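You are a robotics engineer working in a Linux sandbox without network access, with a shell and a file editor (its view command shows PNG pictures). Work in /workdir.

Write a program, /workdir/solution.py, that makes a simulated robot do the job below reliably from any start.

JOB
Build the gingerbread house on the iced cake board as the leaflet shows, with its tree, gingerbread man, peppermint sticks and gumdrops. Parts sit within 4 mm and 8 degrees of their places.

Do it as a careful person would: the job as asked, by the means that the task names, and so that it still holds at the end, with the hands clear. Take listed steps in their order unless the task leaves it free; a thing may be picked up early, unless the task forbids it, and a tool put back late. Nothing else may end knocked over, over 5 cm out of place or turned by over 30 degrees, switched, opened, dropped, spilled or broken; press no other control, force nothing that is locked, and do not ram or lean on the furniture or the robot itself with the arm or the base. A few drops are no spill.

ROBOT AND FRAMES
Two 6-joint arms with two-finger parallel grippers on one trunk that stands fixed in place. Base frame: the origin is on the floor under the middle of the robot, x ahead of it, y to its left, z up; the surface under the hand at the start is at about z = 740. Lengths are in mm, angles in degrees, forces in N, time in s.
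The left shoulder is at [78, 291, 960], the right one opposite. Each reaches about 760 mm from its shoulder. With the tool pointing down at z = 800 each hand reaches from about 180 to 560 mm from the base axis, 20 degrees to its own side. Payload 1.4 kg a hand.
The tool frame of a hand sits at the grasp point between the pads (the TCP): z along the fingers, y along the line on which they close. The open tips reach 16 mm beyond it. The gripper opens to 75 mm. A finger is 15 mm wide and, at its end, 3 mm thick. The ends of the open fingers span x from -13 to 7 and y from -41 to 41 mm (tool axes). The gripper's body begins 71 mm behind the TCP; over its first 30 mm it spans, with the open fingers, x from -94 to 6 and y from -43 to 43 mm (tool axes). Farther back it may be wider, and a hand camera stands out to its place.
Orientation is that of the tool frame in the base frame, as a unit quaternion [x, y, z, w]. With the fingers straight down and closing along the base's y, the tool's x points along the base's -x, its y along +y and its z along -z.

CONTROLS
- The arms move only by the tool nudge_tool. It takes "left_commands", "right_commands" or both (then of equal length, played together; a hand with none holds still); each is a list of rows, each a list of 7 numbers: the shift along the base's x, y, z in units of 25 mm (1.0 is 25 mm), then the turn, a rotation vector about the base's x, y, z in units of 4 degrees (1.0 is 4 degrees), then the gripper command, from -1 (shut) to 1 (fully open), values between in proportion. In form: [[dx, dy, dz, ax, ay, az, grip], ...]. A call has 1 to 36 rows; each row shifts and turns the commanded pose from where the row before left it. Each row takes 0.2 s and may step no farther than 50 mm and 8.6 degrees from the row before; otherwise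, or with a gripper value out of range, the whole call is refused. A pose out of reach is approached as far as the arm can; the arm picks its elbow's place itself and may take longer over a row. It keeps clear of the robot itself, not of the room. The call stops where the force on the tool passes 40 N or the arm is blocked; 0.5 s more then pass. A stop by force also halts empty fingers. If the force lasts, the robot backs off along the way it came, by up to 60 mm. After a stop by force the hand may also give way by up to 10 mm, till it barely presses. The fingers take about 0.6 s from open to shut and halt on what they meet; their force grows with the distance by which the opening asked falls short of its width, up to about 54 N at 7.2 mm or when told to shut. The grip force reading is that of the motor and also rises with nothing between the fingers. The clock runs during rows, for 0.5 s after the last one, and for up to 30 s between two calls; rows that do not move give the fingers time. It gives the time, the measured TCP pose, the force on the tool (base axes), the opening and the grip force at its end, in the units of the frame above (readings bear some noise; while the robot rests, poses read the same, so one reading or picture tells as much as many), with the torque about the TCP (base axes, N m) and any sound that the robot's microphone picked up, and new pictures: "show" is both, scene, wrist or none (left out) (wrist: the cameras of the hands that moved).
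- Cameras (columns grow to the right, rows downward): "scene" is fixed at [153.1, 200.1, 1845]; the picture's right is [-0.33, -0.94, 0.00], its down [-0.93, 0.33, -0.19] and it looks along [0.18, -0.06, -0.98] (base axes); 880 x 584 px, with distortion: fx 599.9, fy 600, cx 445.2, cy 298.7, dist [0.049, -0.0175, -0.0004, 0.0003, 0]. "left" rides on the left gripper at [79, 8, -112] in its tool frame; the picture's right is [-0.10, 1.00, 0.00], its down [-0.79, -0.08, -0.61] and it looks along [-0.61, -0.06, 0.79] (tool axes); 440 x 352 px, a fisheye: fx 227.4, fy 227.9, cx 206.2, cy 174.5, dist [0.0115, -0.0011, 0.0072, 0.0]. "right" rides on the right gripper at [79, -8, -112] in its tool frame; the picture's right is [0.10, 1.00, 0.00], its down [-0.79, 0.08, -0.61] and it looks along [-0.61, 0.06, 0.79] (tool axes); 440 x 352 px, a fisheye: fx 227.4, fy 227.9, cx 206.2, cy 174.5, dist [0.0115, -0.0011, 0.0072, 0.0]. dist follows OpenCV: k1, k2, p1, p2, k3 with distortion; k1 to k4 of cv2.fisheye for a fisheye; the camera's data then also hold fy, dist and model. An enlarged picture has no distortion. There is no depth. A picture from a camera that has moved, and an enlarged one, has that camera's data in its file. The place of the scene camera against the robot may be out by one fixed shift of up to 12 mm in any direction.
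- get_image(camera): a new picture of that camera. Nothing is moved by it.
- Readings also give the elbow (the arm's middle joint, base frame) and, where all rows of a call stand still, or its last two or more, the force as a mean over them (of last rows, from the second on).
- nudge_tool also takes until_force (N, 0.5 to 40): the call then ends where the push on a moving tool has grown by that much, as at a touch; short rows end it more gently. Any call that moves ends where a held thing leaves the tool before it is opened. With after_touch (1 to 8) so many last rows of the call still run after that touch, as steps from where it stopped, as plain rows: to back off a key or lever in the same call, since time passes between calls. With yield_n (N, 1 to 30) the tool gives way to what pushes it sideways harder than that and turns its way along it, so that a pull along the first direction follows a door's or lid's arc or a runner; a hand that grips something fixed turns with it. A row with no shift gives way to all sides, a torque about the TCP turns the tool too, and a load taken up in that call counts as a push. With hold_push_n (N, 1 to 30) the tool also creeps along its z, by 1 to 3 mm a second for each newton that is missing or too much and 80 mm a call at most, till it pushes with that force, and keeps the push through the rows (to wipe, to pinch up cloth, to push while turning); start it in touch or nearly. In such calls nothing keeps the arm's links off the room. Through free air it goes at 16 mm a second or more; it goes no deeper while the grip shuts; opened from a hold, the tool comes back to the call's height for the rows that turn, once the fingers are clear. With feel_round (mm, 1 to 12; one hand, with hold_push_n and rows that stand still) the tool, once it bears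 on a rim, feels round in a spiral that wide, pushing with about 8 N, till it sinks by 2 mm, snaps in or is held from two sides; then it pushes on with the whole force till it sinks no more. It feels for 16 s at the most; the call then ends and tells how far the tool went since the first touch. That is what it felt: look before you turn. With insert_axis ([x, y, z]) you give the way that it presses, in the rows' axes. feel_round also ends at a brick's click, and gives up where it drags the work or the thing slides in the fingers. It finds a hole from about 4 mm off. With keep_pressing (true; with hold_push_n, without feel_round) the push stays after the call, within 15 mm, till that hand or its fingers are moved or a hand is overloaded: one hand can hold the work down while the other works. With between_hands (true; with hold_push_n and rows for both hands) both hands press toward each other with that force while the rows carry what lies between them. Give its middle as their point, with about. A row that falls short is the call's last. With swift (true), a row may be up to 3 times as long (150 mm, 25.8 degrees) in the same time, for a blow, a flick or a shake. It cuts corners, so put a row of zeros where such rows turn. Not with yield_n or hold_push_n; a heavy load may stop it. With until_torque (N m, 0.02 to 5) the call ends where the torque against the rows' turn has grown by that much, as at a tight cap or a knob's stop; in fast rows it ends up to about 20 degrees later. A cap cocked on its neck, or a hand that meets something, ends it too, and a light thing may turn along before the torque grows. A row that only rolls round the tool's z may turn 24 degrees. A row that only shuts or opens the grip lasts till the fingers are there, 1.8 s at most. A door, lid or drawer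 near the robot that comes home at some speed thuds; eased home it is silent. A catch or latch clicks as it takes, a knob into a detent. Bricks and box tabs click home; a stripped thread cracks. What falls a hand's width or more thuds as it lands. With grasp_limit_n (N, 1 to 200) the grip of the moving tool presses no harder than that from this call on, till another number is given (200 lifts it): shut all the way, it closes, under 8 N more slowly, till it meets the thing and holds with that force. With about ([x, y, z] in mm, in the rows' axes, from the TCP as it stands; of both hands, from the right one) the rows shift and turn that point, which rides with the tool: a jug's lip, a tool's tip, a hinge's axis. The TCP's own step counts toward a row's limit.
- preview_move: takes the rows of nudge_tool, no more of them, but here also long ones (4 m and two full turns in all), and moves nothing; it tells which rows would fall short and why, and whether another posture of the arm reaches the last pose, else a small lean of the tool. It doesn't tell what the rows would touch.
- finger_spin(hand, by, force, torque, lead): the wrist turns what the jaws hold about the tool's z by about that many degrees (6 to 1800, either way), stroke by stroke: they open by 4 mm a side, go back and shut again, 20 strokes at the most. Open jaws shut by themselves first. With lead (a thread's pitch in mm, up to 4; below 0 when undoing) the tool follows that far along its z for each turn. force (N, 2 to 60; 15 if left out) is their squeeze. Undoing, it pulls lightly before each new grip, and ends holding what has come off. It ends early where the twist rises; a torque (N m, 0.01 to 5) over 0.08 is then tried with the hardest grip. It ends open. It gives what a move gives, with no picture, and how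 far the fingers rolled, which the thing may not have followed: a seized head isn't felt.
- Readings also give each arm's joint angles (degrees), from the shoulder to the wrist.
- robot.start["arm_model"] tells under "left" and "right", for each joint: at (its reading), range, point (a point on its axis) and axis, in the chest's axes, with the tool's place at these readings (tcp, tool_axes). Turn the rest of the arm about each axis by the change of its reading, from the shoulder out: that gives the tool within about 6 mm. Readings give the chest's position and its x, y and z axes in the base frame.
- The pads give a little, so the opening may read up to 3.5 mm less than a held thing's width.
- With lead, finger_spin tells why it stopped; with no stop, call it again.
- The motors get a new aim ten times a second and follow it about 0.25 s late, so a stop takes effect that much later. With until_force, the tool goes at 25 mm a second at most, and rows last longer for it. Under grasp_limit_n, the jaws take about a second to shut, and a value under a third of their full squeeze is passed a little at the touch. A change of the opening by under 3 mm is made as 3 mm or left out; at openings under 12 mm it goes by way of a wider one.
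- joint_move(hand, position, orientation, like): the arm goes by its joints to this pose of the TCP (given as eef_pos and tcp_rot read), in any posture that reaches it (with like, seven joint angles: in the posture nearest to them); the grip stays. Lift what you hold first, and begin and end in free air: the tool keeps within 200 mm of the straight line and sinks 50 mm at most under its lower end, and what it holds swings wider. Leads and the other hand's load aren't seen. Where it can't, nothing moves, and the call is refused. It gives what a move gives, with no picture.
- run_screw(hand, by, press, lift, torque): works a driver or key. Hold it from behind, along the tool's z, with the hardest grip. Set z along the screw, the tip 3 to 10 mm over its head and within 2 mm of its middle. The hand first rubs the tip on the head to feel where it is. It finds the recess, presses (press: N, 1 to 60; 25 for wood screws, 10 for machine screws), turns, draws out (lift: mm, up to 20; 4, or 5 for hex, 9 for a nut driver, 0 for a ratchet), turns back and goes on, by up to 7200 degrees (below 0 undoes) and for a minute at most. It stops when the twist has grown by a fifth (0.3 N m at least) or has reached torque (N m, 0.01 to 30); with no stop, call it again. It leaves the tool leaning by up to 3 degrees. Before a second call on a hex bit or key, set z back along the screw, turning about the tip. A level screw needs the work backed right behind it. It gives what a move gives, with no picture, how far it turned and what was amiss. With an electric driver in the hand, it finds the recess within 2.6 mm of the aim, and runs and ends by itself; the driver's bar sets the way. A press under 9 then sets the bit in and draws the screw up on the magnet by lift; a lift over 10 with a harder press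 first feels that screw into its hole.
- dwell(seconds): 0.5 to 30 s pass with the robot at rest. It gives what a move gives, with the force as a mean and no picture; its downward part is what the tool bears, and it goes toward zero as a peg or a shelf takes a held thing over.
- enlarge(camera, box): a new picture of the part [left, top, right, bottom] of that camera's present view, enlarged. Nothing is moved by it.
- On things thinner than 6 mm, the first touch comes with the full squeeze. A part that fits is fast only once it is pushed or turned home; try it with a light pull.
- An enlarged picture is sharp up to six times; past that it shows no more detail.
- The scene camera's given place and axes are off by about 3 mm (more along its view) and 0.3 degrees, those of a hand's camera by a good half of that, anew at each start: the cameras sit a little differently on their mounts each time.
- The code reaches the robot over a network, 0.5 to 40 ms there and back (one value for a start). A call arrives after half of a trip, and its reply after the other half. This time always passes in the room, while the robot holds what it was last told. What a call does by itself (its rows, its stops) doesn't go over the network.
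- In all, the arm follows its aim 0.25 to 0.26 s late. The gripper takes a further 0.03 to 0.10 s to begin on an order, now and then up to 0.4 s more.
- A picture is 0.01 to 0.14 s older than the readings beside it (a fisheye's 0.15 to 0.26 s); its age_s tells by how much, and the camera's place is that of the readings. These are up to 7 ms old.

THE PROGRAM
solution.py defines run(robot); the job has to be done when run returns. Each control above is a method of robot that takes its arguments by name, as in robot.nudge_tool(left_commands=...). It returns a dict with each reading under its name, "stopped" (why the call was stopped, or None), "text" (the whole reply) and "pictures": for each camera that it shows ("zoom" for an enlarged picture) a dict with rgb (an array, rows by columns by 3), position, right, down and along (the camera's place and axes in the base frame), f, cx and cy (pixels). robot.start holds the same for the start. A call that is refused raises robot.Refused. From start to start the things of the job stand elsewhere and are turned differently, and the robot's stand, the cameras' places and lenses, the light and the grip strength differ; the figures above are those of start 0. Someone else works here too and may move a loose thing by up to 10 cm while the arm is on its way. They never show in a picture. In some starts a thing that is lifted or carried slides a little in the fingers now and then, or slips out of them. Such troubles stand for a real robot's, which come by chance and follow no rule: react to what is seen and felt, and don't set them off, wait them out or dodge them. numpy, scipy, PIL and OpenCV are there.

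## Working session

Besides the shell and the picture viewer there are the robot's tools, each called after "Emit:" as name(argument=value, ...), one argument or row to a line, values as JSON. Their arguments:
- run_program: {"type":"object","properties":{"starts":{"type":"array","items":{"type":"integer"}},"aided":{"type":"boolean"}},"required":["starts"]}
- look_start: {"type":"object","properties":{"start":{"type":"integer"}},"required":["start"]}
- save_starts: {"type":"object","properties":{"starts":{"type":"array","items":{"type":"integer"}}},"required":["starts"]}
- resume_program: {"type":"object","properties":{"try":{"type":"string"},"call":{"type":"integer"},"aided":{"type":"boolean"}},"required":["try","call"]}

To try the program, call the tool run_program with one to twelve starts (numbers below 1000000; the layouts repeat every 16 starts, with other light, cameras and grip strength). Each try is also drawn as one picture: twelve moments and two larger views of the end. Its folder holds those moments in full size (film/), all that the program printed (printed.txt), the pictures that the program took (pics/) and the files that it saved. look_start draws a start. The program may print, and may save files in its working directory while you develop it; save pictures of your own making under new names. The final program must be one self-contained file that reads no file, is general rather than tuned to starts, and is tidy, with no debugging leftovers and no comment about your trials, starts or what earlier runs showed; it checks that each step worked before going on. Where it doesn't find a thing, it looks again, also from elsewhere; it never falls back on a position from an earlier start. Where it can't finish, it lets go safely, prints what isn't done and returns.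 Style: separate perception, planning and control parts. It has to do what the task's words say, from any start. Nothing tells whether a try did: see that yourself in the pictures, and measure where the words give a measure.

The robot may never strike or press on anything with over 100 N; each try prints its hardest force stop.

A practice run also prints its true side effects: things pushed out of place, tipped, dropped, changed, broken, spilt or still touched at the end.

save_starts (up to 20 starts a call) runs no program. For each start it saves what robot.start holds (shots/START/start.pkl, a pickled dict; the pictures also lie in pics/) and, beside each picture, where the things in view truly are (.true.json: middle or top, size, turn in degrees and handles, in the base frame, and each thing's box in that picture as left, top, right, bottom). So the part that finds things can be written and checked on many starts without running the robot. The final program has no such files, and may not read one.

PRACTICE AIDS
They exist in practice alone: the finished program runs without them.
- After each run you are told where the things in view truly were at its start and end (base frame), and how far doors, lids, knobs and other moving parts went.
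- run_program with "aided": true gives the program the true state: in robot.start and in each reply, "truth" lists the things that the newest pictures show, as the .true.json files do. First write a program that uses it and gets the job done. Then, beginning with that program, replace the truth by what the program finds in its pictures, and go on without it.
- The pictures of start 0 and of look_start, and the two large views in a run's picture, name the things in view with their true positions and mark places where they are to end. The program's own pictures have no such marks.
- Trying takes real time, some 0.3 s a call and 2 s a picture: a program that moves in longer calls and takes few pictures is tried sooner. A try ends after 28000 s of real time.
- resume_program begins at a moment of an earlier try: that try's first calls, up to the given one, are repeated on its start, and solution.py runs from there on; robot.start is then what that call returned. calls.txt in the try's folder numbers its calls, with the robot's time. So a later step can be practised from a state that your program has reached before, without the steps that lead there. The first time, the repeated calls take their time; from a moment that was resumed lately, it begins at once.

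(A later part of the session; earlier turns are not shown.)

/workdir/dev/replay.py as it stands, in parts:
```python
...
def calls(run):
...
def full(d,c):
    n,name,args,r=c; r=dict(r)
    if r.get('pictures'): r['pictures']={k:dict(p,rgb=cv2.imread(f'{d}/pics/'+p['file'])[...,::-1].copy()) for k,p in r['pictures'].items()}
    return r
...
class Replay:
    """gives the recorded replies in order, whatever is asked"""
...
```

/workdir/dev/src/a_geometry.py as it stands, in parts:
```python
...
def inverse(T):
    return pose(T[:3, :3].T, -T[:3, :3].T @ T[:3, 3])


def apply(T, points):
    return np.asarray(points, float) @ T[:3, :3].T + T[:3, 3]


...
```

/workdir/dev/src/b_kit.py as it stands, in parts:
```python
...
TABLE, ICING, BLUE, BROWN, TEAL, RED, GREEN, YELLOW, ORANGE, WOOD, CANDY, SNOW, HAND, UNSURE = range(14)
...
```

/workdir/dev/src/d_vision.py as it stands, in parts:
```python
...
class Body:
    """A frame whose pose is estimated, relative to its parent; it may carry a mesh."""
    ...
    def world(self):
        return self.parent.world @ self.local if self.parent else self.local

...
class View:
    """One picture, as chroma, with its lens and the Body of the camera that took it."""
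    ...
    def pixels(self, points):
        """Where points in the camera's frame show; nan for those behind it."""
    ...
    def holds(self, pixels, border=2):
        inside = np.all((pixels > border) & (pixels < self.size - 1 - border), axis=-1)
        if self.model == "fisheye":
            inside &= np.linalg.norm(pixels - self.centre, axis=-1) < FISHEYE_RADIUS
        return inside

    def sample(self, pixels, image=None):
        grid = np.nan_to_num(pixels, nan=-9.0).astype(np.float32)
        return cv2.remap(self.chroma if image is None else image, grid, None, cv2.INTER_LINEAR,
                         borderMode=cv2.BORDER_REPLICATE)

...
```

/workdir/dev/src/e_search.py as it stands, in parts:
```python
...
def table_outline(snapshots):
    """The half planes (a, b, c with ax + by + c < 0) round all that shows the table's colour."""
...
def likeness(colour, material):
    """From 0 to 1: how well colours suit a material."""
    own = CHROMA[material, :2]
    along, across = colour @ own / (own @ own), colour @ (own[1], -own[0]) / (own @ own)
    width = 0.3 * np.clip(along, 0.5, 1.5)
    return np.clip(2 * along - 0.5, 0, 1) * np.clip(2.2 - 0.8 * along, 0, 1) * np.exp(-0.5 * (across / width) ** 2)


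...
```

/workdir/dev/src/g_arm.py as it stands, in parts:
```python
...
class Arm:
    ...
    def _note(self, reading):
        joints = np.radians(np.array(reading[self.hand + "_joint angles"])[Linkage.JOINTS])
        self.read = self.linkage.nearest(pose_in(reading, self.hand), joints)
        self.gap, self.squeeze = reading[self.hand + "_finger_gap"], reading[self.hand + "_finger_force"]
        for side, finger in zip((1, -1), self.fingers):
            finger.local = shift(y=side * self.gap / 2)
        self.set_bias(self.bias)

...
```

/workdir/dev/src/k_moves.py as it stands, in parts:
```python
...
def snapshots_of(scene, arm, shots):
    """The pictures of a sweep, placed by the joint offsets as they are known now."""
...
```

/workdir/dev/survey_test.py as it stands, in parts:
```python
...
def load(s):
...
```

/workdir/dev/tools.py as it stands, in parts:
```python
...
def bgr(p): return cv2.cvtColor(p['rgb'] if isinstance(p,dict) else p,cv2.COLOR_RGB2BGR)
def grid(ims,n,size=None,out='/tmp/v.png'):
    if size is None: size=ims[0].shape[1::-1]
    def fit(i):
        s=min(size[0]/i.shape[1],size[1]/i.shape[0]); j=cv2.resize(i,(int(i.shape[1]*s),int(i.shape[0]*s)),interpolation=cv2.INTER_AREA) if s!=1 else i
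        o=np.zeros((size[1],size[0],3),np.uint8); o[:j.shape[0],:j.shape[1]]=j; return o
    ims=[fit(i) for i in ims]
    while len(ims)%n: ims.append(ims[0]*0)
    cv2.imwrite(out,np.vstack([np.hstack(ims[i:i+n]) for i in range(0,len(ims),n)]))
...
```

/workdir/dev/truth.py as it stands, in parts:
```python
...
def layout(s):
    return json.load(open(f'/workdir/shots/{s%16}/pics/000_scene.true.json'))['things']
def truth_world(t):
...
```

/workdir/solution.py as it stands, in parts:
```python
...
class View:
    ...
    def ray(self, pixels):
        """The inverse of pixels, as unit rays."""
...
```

```bash
cd /workdir/dev; cat > /tmp/t4.py <<'E'
from survey_test import *
from tools import grid
ims=[]
for s in (22,21,20):
    sc,shots=load(s); print(s,[np.round(t,2).tolist() for t in sc.tints.values()])
    snaps=[x for a in sc.arms for x in snapshots_of(sc,a,shots[a])]
    P=np.stack(np.meshgrid(np.arange(730,165,-1.5),np.arange(640,-600,-1.5),745.,indexing='ij'),-1)[:,:,0]
    num=den=0
    for x in snaps:
        px=x.view.pixels(apply(inverse(x.view.camera.world),P)); c,seen=x.sample(P)
        w=seen*(x.view.f[0]/np.linalg.norm(P-x.view.camera.world[:3,3],axis=-1))**4
        num=num+x.view.sample(px,x.view.rgb)*w[...,None]; den=den+w
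    im=np.clip(num/(den[...,None]+1e-9)*1.2,0,255).astype('u1')[...,::-1].copy()
    E=table_outline(snaps); inside=np.all(P[...,:2]@E[:,:2].T+E[:,2]<0,-1)
    cv2.drawContours(im,cv2.findContours(inside.astype('u1'),0,1)[0],-1,(0,255,0),1); ims.append(im)
grid(ims,1)
E
./py /tmp/t4.py
```

```text
22 [[0.03999999910593033, 0.15000000596046448], [0.3199999928474426, 0.30000001192092896]]
21 [[0.10999999940395355, 0.17000000178813934], [0.11999999731779099, 0.23000000417232513]]
20 [[0.10000000149011612, 0.20000000298023224], [0.12999999523162842, 0.25]]
```

View /tmp/v.png

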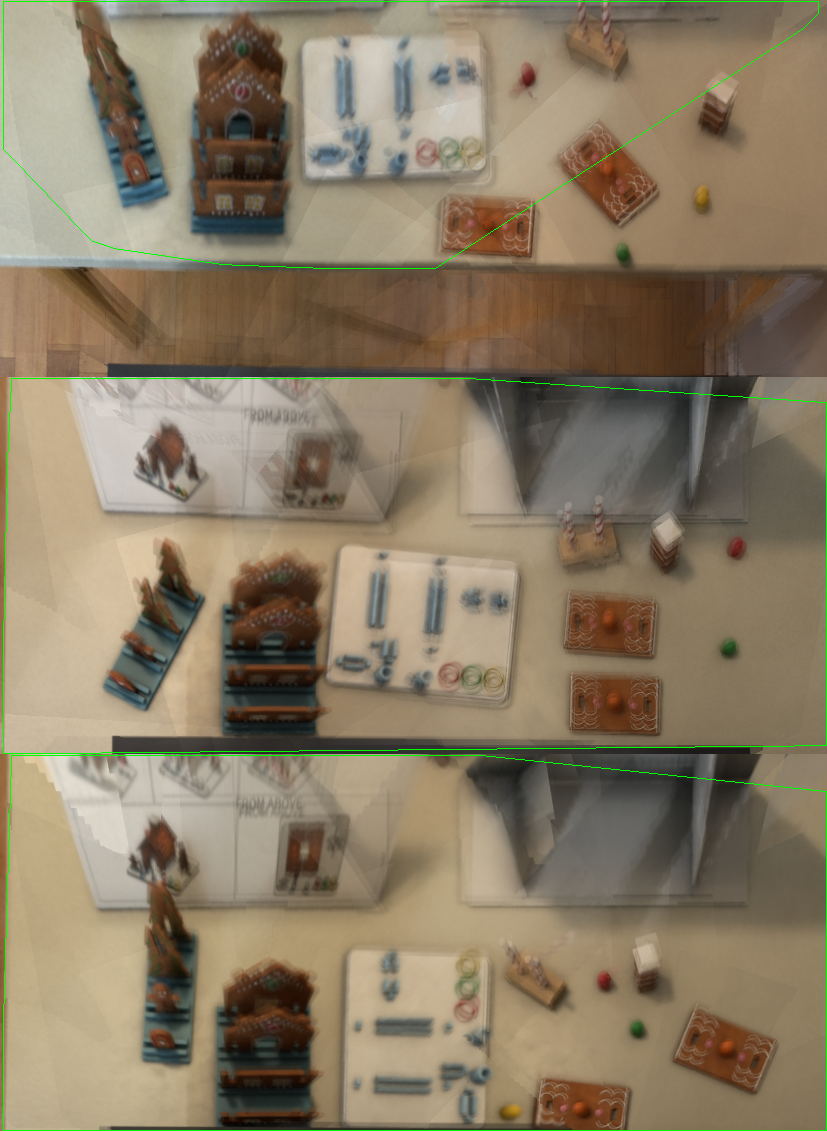

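```bash
cd /workdir/dev; grep -l "yellow gumdrop" /workdir/shots/*/pics/*.true.json | head -40; python - <<'E'
import json,glob
seen={}
for f in glob.glob('/workdir/shots/*/pics/*.true.json'):
    for t in json.load(open(f))['things']:
        if 'yellow' in t['name']: seen[int(f.split('/')[3])]=t['centre']
print(sorted(seen.items()))
import pickle,sys
sys.path.insert(0,'/workdir/dev')
from replay import *
for s in (16,17,18,19,20,21,22,23,26,27,29,31):
    d,c=calls(f'012_start{s}')
    for x in c:
        t=x[3].get('truth') or []
        t=t['things'] if isinstance(t,dict) else t
        y=[a['centre'] for a in t if 'yellow' in a['name']]
        if y: print(s,y[0],end='; '); break
E
```

```text
[]
26 [271.0, -7.0, 750.0]; 29 [562.0, -355.0, 750.0]; 
```

```bash
cd /workdir/dev; cat > /tmp/t3.py <<'E'
from tools import *
from replay import *
d,c=calls(f'012_start21')
x=[x for x in c[1:] if x[1]!='nudge_tool']
ims=[cv2.resize(bgr(list(full(d,x[i])['pictures'].values())[0])[:220],(660,330)) for i in (6,9,12,18)]
grid(ims,2)
E
./py /tmp/t3.py
```

```text
(no output)
```

View /tmp/v.png

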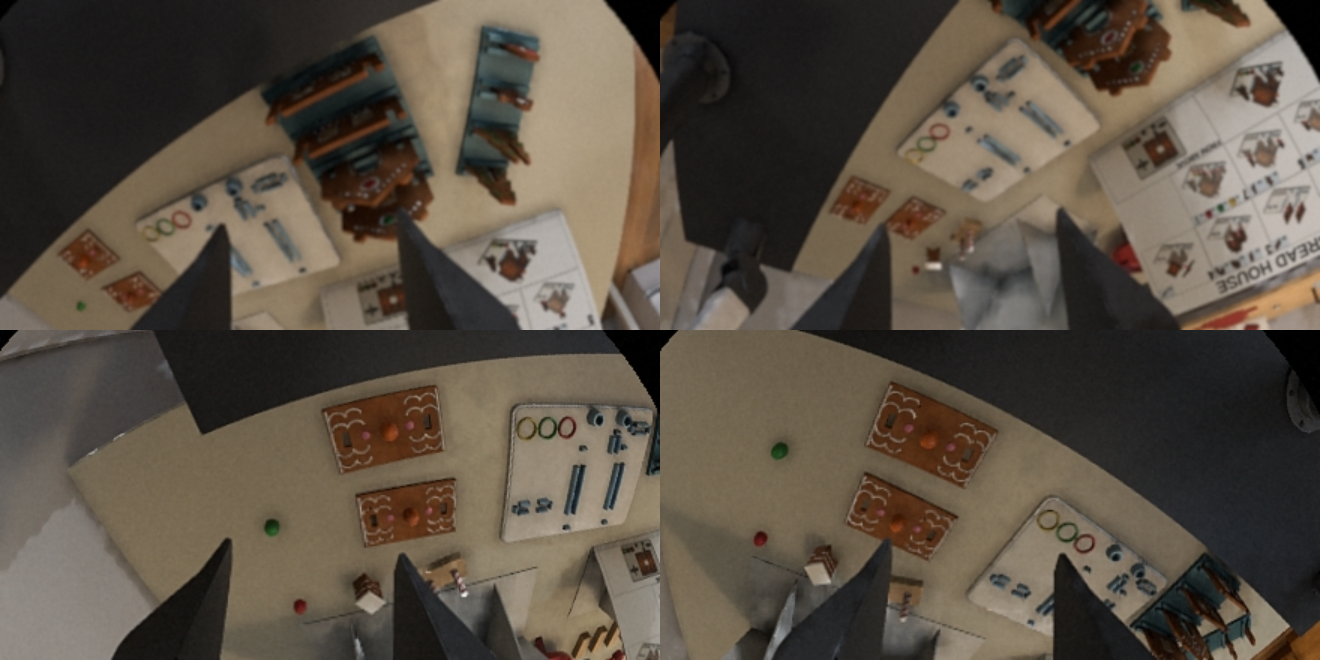

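```bash
cd /workdir/dev; ls /workdir/runs/012_start21/film; cat > /tmp/t3.py <<'E'
from tools import *
from replay import *
import pickle
z=pickle.load(open('/workdir/dev/z5.pkl','rb')); print(type(z),len(z))
im=cv2.imread('/workdir/runs/012_start21/film.png'); print(im.shape)
cv2.imwrite('/tmp/v.png',im[im.shape[0]*52//100:])
E
./py /tmp/t3.py
```

```text
00_0s.png
01_14s.png
02_21s.png
03_35s.png
04_52s.png
05_58s.png
06_76s.png
07_83s.png
08_96s.png
09_113s.png
10_121s.png
11_129s.png
<class 'tuple'> 2
(1000, 1280, 3)
```

View /tmp/v.png

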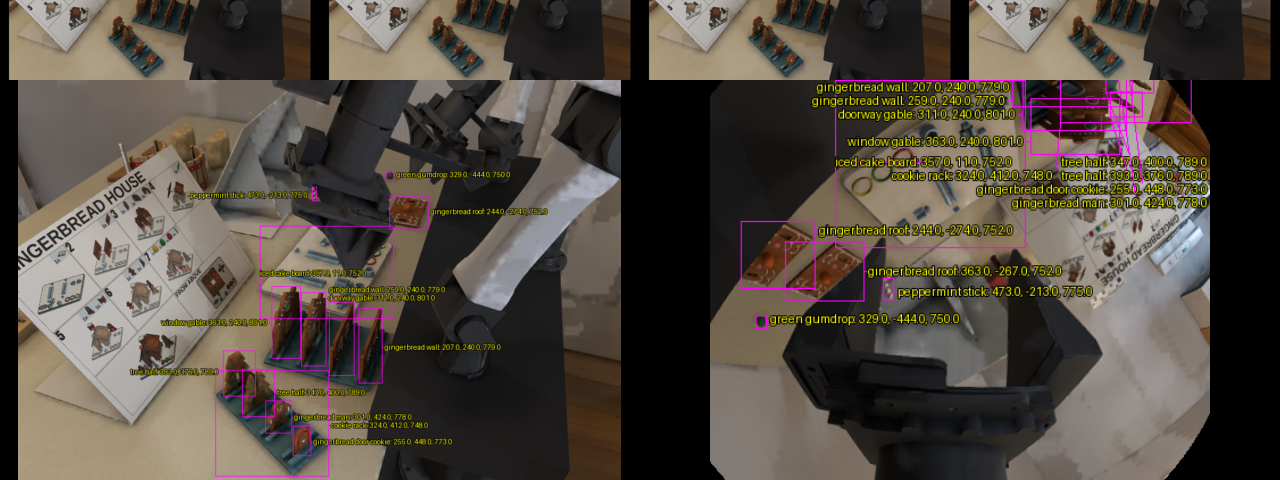

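```bash
cd /workdir/dev; cat > /tmp/t3.py <<'E'
from tools import *
from replay import *
d,c=calls(f'012_start21')
for x in c:
    t=x[3].get('truth') or []
    t=t['things'] if isinstance(t,dict) else t
    if t and len(t)<16: print(x[0],len(t),[a['name'] for a in t if 'gum' in a['name'] or 'chim' in a['name']],end=' | ')
x=[x for x in c[1:] if x[1]!='nudge_tool'][24:]
ims=[np.clip(bgr(list(full(d,i)['pictures'].values())[0])*1.3,0,255).astype('u1') for i in x]
grid(ims,4,(360,300))
E
./py /tmp/t3.py
```

```text
(no output)
```

View /tmp/v.png

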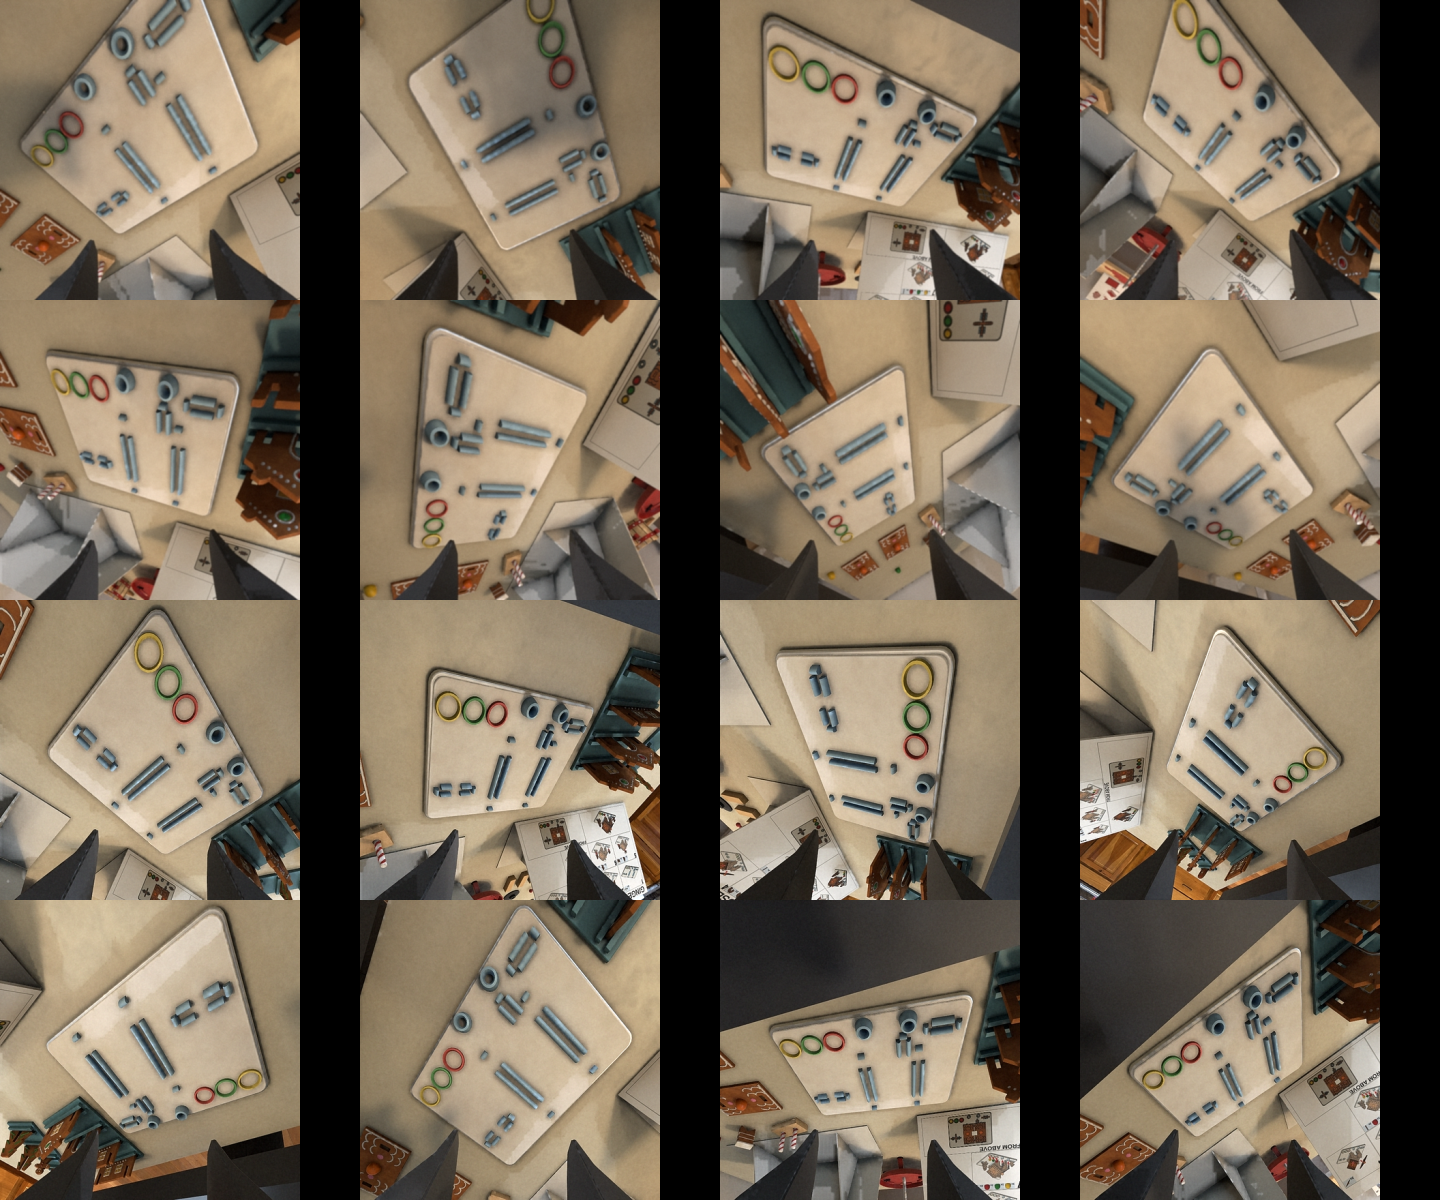

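```bash
cd /workdir/dev; cat > /tmp/t4.py <<'E'
from survey_test import *
from tools import grid,bgr
sc,shots=load(21)
R=Replay('012_start21'); views=[]
for c in R.c[1:]:
    if c[1]=='nudge_tool':
        for a in sc.arms: a._note(c[3])
    else:
        a=sc.arms[c[2]['camera']=='right']
        v=View(list(full(R.d,c)['pictures'].values())[0],Body('c',a.camera.world)); views.append((v,a))
cal=views[24:]
for k,(v,a) in enumerate(cal):
    L=likeness(v.chroma[...,:2]-sc.tints[a],YELLOW)
    m=cv2.erode((L>0.5).astype('u1'),np.ones((4,4)))
    n,_,st,ce=cv2.connectedComponentsWithStats(m)
    for i in range(1,n):
        d=v.camera.world[:3,:3]@v.ray(ce[i]); o=v.camera.world[:3,3]; p=o+d*(750-o[2])/d[2]
        if st[i,4]>8 and p[1]<-150 and p[0]>0: print(k,st[i,4],p)
print(sc.board.world[:3,3])
ims=[]
for k in (6,7,11,12,14,15):
    v,a=cal[k]; im=np.clip(v.rgb[...,::-1]*1.8,0,255).astype('u1').copy()
    for z,col in ((866,(0,255,0)),(790,(0,0,255))):
        P=np.stack(np.broadcast_arrays(160,np.arange(-440,441,10.),z),-1)
        for p in v.pixels(apply(inverse(v.camera.world),P)):
            if np.all(np.abs(p)<1000): cv2.circle(im,tuple(int(t) for t in p),1,col,-1)
    ims.append(im)
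grid(ims,3,(440,380))
E
./py /tmp/t4.py
```

```text
5 179 [ 178.1 -215.5  750. ]
6 38 [ 175.7 -217.3  750. ]
7 40 [ 174.9 -216.9  750. ]
[364.5   3.8 750. ]
```

View /tmp/v.png

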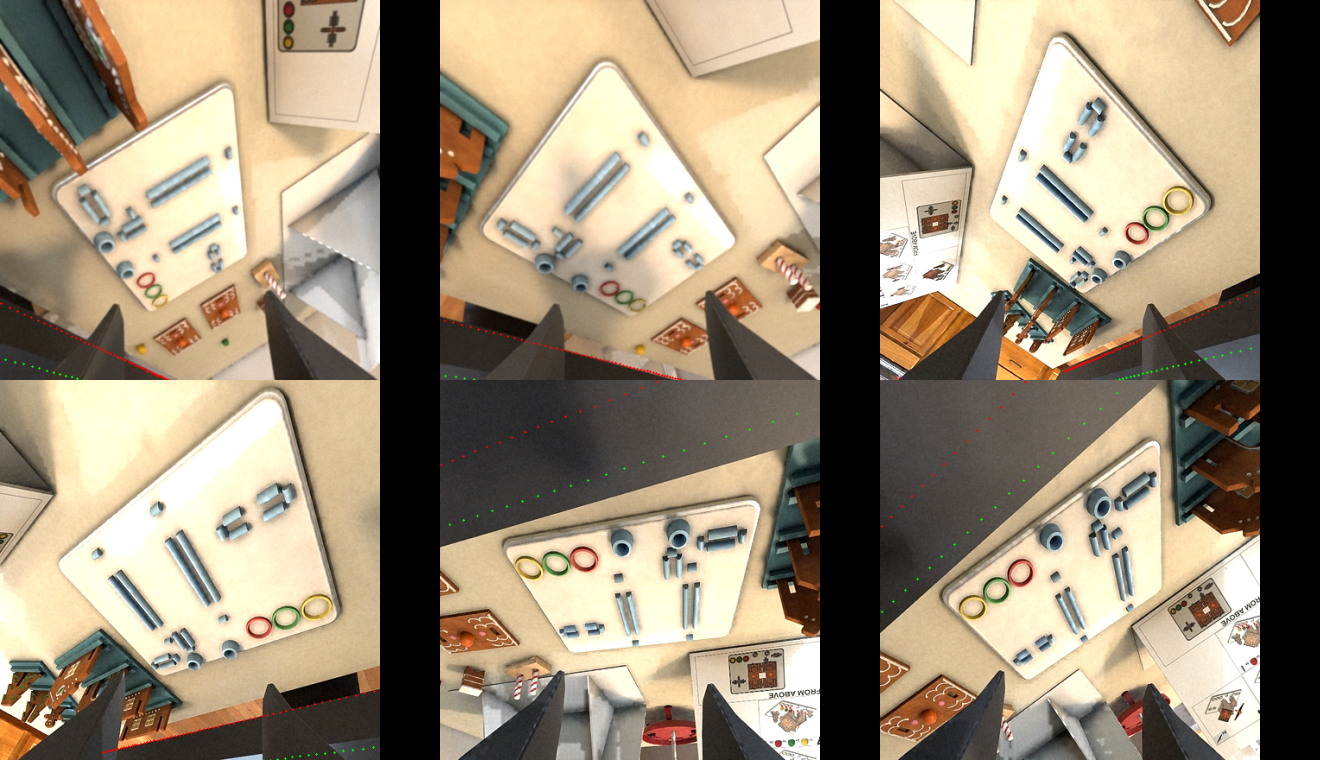

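```bash
cd /workdir/dev; cat > /tmp/t4.py <<'E'
from survey_test import *
def views_of(s):
    sc,shots=load(s); R=Replay(f'012_start{s}'); views=[]
    for c in R.c[1:]:
        if c[1]=='nudge_tool':
            for a in sc.arms: a._note(c[3])
        else:
            a=sc.arms[c[2]['camera']=='right']
            views.append(View(list(full(R.d,c)['pictures'].values())[0],Body('c',a.camera.world)))
    return views
for s in (20,21,17,26):
    rows=[]
    for v in views_of(s):
        C=v.camera.world; o=C[:3,3]; ang=np.radians(np.arange(-70,40,0.1)); pr=[]
        for y in np.clip(o[1]+np.arange(-150,151,25.),-400,400):
            P=np.stack([o[0]+300*np.sin(ang),np.full_like(ang,o[1]+(y-o[1])),o[2]-300*np.cos(ang)],-1)[None]
            px=v.pixels(apply(inverse(C),P)); ok=v.holds(px,8)[0]&((px[0,:,1]<330) if v.model!='fisheye' else (px[0,:,1]<125))
            L=v.sample(px)[0,:,2]; d=np.zeros_like(L); d[4:-4]=(L[8:]-L[:-8])*ok[8:]*ok[:-8]; pr.append(np.clip(d,-1,1))
        m=np.mean(pr,0); k=m.argmax()
        if m[k]>0.45: rows.append((o[0],o[2],ang[k]))
    r=np.array(rows)
    for name,sel in (('top',r[:,2]>np.radians(2)),('bottom',r[:,2]<np.radians(-2))):
        q=r[sel]
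        if len(q)<2: continue
        f=least_squares(lambda p:(p[0]-q[:,0])*np.cos(q[:,2])-(q[:,1]-p[1])*np.sin(q[:,2]),[165,850],loss='soft_l1')
        print(s,name,len(q),f.x,'res',np.abs(f.fun).max().round(1),'angles',np.degrees(q[:,2]).min().round(),np.degrees(q[:,2]).max().round())
E
./py /tmp/t4.py
```

```text
20 top 9 [147.4 876.8] res 4.4 angles 6.0 39.0
21 top 7 [158.8 885.1] res 6.9 angles 8.0 30.0
17 top 2 [182.1 821.6] res 0.0 angles 10.0 24.0
26 top 7 [ 127.4 1074.3] res 39.5 angles 9.0 32.0
```

```bash
cd /workdir/dev; cat > /tmp/t4.py <<'E'
from survey_test import *
def views_of(s):
    sc,shots=load(s); R=Replay(f'012_start{s}'); views=[]
    for c in R.c[1:]:
        if c[1]=='nudge_tool':
            for a in sc.arms: a._note(c[3])
        else:
            a=sc.arms[c[2]['camera']=='right']
            views.append(View(list(full(R.d,c)['pictures'].values())[0],Body('c',a.camera.world)))
    return views
rows=[]
for s in (16,17,19,20,21,26,27,29):
    for v in views_of(s):
        C=v.camera.world; o=C[:3,3]
        mid=np.arctan2(160-o[0],o[2]-(875 if o[0]<160 else 795))
        ang=mid+np.radians(np.arange(-9,9,0.05)); pr=[]
        for y in np.arange(-380,381,10.):
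            D=np.hypot(160-o[0],o[2]-840)
            P=np.stack([o[0]+D*np.sin(ang),np.full_like(ang,y),o[2]-D*np.cos(ang)],-1)[None]
            px=v.pixels(apply(inverse(C),P)); ok=v.holds(px,4)[0]&((v.model!='fisheye')|(px[0,:,1]<125))
            L=v.sample(px)[0,:,2]; d=np.zeros_like(L); d[8:-8]=(L[16:]-L[:-16])*ok[16:]*ok[:-16]; pr.append(np.clip(d,-1,1))
        m=np.sum(pr,0); k=m.argmax()
        if m[k]>7: rows.append((o[0],o[2],ang[k],s))
r=np.array(rows)
for name,sel in (('top',r[:,0]<160),('bottom',r[:,0]>175)):
    q=r[sel]
    f=least_squares(lambda p:(p[0]-q[:,0])*np.cos(q[:,2])-(q[:,1]-p[1])*np.sin(q[:,2]),[165,850],loss='cauchy',f_scale=2)
    print(name,len(q),f.x,'res',np.percentile(np.abs(f.fun),[50,80]),'angles',np.percentile(np.degrees(q[:,2]),[0,25,75,100]))
    for row,e in list(zip(q,f.fun))[::max(1,len(q)//14)]: print('  ',row[:2],np.degrees(row[2]).round(1),row[3],e.round(1))
E
./py /tmp/t4.py
```

```text
top 135 [166.6 872.4] res [13.9 31.1] angles [ 2.1  9.2 16.7 38.9]
   [ 116.5 1124.8] 17.5 16.0 -28.3
   [ 108.7 1159.5] 18.3 16.0 -35.0
   [ 110.2 1159.9] 11.2 17.0 -0.4
   [  76.6 1038.4] 27.3 17.0 3.9
   [ 105.1 1161.8] 17.2 19.0 -27.0
   [ 114.4 1155.2] 17.1 19.0 -33.2
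   [ 106.4 1160.1] 9.5 20.0 11.9
   [ 121.1 1129.5] 6.2 20.0 17.5
   [  14.8 1041.5] 38.9 20.0 11.8
   [ 114.2 1128. ] 8.9 21.0 12.4
   [  67.7 1039.9] 30.2 21.0 1.1
   [ 118.6 1121.9] 10.1 26.0 3.6
   [ 113.7 1125.5] 17.1 27.0 -24.0
   [ 119.  1123.6] 17.3 29.0 -29.3
   [ 116.1 1125.1] 16.9 29.0 -25.0
bottom 30 [174.3 800.9] res [ 5.1 14.7] angles [-57.7 -53.7 -30.9  -7.5]
   [ 350.9 1041.4] -35.5 16.0 -4.0
   [ 461.8 1006.4] -54.4 16.0 -0.3
   [ 317.  1040.2] -30.8 17.0 0.2
   [ 358.5 1004.8] -43.3 17.0 5.7
   [ 461.6 1004.3] -55.2 19.0 3.4
   [ 302.3 1047.8] -23.7 20.0 -18.0
   [ 474.4 1004.9] -57.1 20.0 8.2
   [ 279.3 1047.7] -19.8 20.0 -15.0
   [448.8 996.5] -50.7 20.0 -22.5
   [ 495.7 1047.1] -52.7 21.0 1.1
   [ 484.6 1044.1] -52.0 21.0 0.6
   [ 498.3 1004.4] -57.7 26.0 -0.8
   [ 494.4 1003.4] -56.2 27.0 -9.6
   [ 356.9 1044.4] -36.8 29.0 -0.4
   [ 291.7 1042. ] -26.2 29.0 1.2
```

```bash
cd /workdir/dev; cat > /tmp/t4.py <<'E'
from survey_test import *
from tools import grid
def views_of(s):
    sc,shots=load(s); R=Replay(f'012_start{s}'); views=[]
    for c in R.c[1:]:
        if c[1]=='nudge_tool':
            for a in sc.arms: a._note(c[3])
        else:
            a=sc.arms[c[2]['camera']=='right']
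            views.append(View(list(full(R.d,c)['pictures'].values())[0],Body('c',a.camera.world)))
    print(np.array(R.start['arm_model']['left']['point'])[:2])
    return sc,views
for s in (20,21,17,26):
    sc,V=views_of(s); pts=[]
    for k,v in enumerate(V):
        o=v.camera.world[:3,3]
        if v.model=='fisheye': continue
        mid=np.arctan2(155-o[0],o[2]-(878 if o[0]<155 else 790))
        ang=mid+np.radians(np.arange(-5,5,0.03)); out=[]
        for y in np.arange(-400,401,20.):
            D=np.hypot(160-o[0],o[2]-840)
            P=np.stack([o[0]+D*np.sin(ang),np.full_like(ang,y),o[2]-D*np.cos(ang)],-1)[None]
            px=v.pixels(apply(inverse(v.camera.world),P))
            if not (v.holds(px,4)[0].mean()>0.7): continue
            ok=v.holds(px,4)[0]; L=v.sample(px)[0,:,2]; d=np.zeros_like(L); d[8:-8]=(L[16:]-L[:-16])*ok[16:]*ok[:-16]
            if d.max()>0.6: out.append((y,ang[d.argmax()]))
        if len(out)>=4:
            y,a=np.median(out,0); pts.append((k,o[0],o[2],y,np.degrees(a)))
    print(s,'board err',(sc.board.world-truth.truth_world(truth.layout(s))['board'].world)[:2,3])
    for k,x,z,y,a in pts:
        t=np.tan(np.radians(a)); print(f'   {k} cam {x:.0f},{z:.0f} y {y:.0f} ang {a:.1f}  x at z=', *[f'{h}:{x+t*(z-h):.1f}' for h in ((860,880,900) if a>0 else (780,790,800))]) if k>=24 or k%3==1 else 0
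E
./py /tmp/t4.py
```

```text
[[ 60.  300.  -40.9]
 [ 79.8 297.5   0. ]]
20 board err [-4.9 -5.9]
   1 cam 113,1127 y 220 ang 8.7  x at z= 860:154.1 880:151.0 900:147.9
   7 cam 121,1126 y 70 ang 7.2  x at z= 860:154.8 880:152.3 900:149.7
   10 cam 106,1160 y -30 ang 9.6  x at z= 860:157.2 880:153.8 900:150.4
   13 cam 113,1128 y -370 ang 7.0  x at z= 860:145.5 880:143.0 900:140.6
   16 cam 116,1162 y -360 ang 6.0  x at z= 860:147.4 880:145.3 900:143.2
   19 cam 121,1130 y -340 ang 6.1  x at z= 860:149.9 880:147.7 900:145.6
   25 cam 81,1006 y 0 ang 27.7  x at z= 860:157.5 880:147.0 900:136.5
   27 cam 35,1036 y 40 ang 34.8  x at z= 860:157.7 880:143.8 900:129.9
   29 cam 148,1005 y 20 ang 3.8  x at z= 860:157.2 880:155.9 900:154.6
   31 cam 474,1005 y -60 ang -56.9  x at z= 780:129.1 790:144.4 800:159.8
   32 cam 211,1083 y -50 ang -8.7  x at z= 780:164.9 790:166.4 800:168.0
   33 cam 146,1005 y -80 ang 5.9  x at z= 860:160.5 880:158.4 900:156.4
   34 cam 150,1006 y -20 ang 4.2  x at z= 860:160.9 880:159.4 900:157.9
   36 cam 18,1039 y -40 ang 38.2  x at z= 860:159.8 880:144.0 900:128.3
   37 cam 15,1041 y -10 ang 38.8  x at z= 860:160.7 880:144.6 900:128.5
   38 cam 308,1039 y -90 ang -30.1  x at z= 780:157.7 790:163.5 800:169.3
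   39 cam 449,996 y -30 ang -53.1  x at z= 780:160.1 790:173.4 800:186.8
[[ 60.  300.  -40.9]
 [ 79.6 296.    0. ]]
21 board err [ 7.5 -7.2]
   1 cam 121,1119 y 190 ang 10.5  x at z= 860:169.0 880:165.3 900:161.6
   7 cam 132,1118 y -30 ang 8.3  x at z= 860:169.5 880:166.6 900:163.6
   10 cam 115,1155 y -70 ang 10.4  x at z= 860:169.4 880:165.7 900:162.1
   13 cam 114,1128 y -370 ang 9.0  x at z= 860:156.7 880:153.5 900:150.3
   19 cam 126,1128 y -330 ang 7.8  x at z= 860:162.7 880:159.9 900:157.2
   30 cam 341,1040 y 60 ang -35.0  x at z= 780:158.4 790:165.4 800:172.4
   31 cam 496,1047 y -30 ang -52.5  x at z= 780:148.0 790:161.0 800:174.0
   35 cam 343,1042 y 100 ang -34.7  x at z= 780:161.5 790:168.5 800:175.4
   36 cam 485,1044 y 120 ang -51.8  x at z= 780:148.7 790:161.5 800:174.2
   38 cam 75,1039 y 30 ang 28.9  x at z= 860:174.0 880:162.9 900:151.9
   39 cam 68,1040 y -30 ang 30.1  x at z= 860:172.1 880:160.5 900:148.9
[[ 60.  300.  -40.9]
 [ 79.3 294.7   0. ]]
17 board err [ 3.2 10.9]
   29 cam 500,996 y -70 ang -59.3  x at z= 780:135.6 790:152.5 800:169.3
   31 cam 77,1038 y 50 ang 28.7  x at z= 860:174.1 880:163.2 900:152.2
   34 cam 359,1005 y 60 ang -42.6  x at z= 780:151.4 790:160.7 800:169.9
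   35 cam 493,1043 y 220 ang -53.4  x at z= 780:138.3 790:151.8 800:165.2
   38 cam 86,1040 y 50 ang 23.6  x at z= 860:165.0 880:156.2 900:147.5
[[ 60.  300.  -40.9]
 [ 78.4 307.9   0. ]]
26 board err [3.3 4.3]
   10 cam 111,1162 y -180 ang 10.9  x at z= 860:169.2 880:165.4 900:161.5
   38 cam 498,1004 y 280 ang -57.9  x at z= 780:141.2 790:157.1 800:173.0
```

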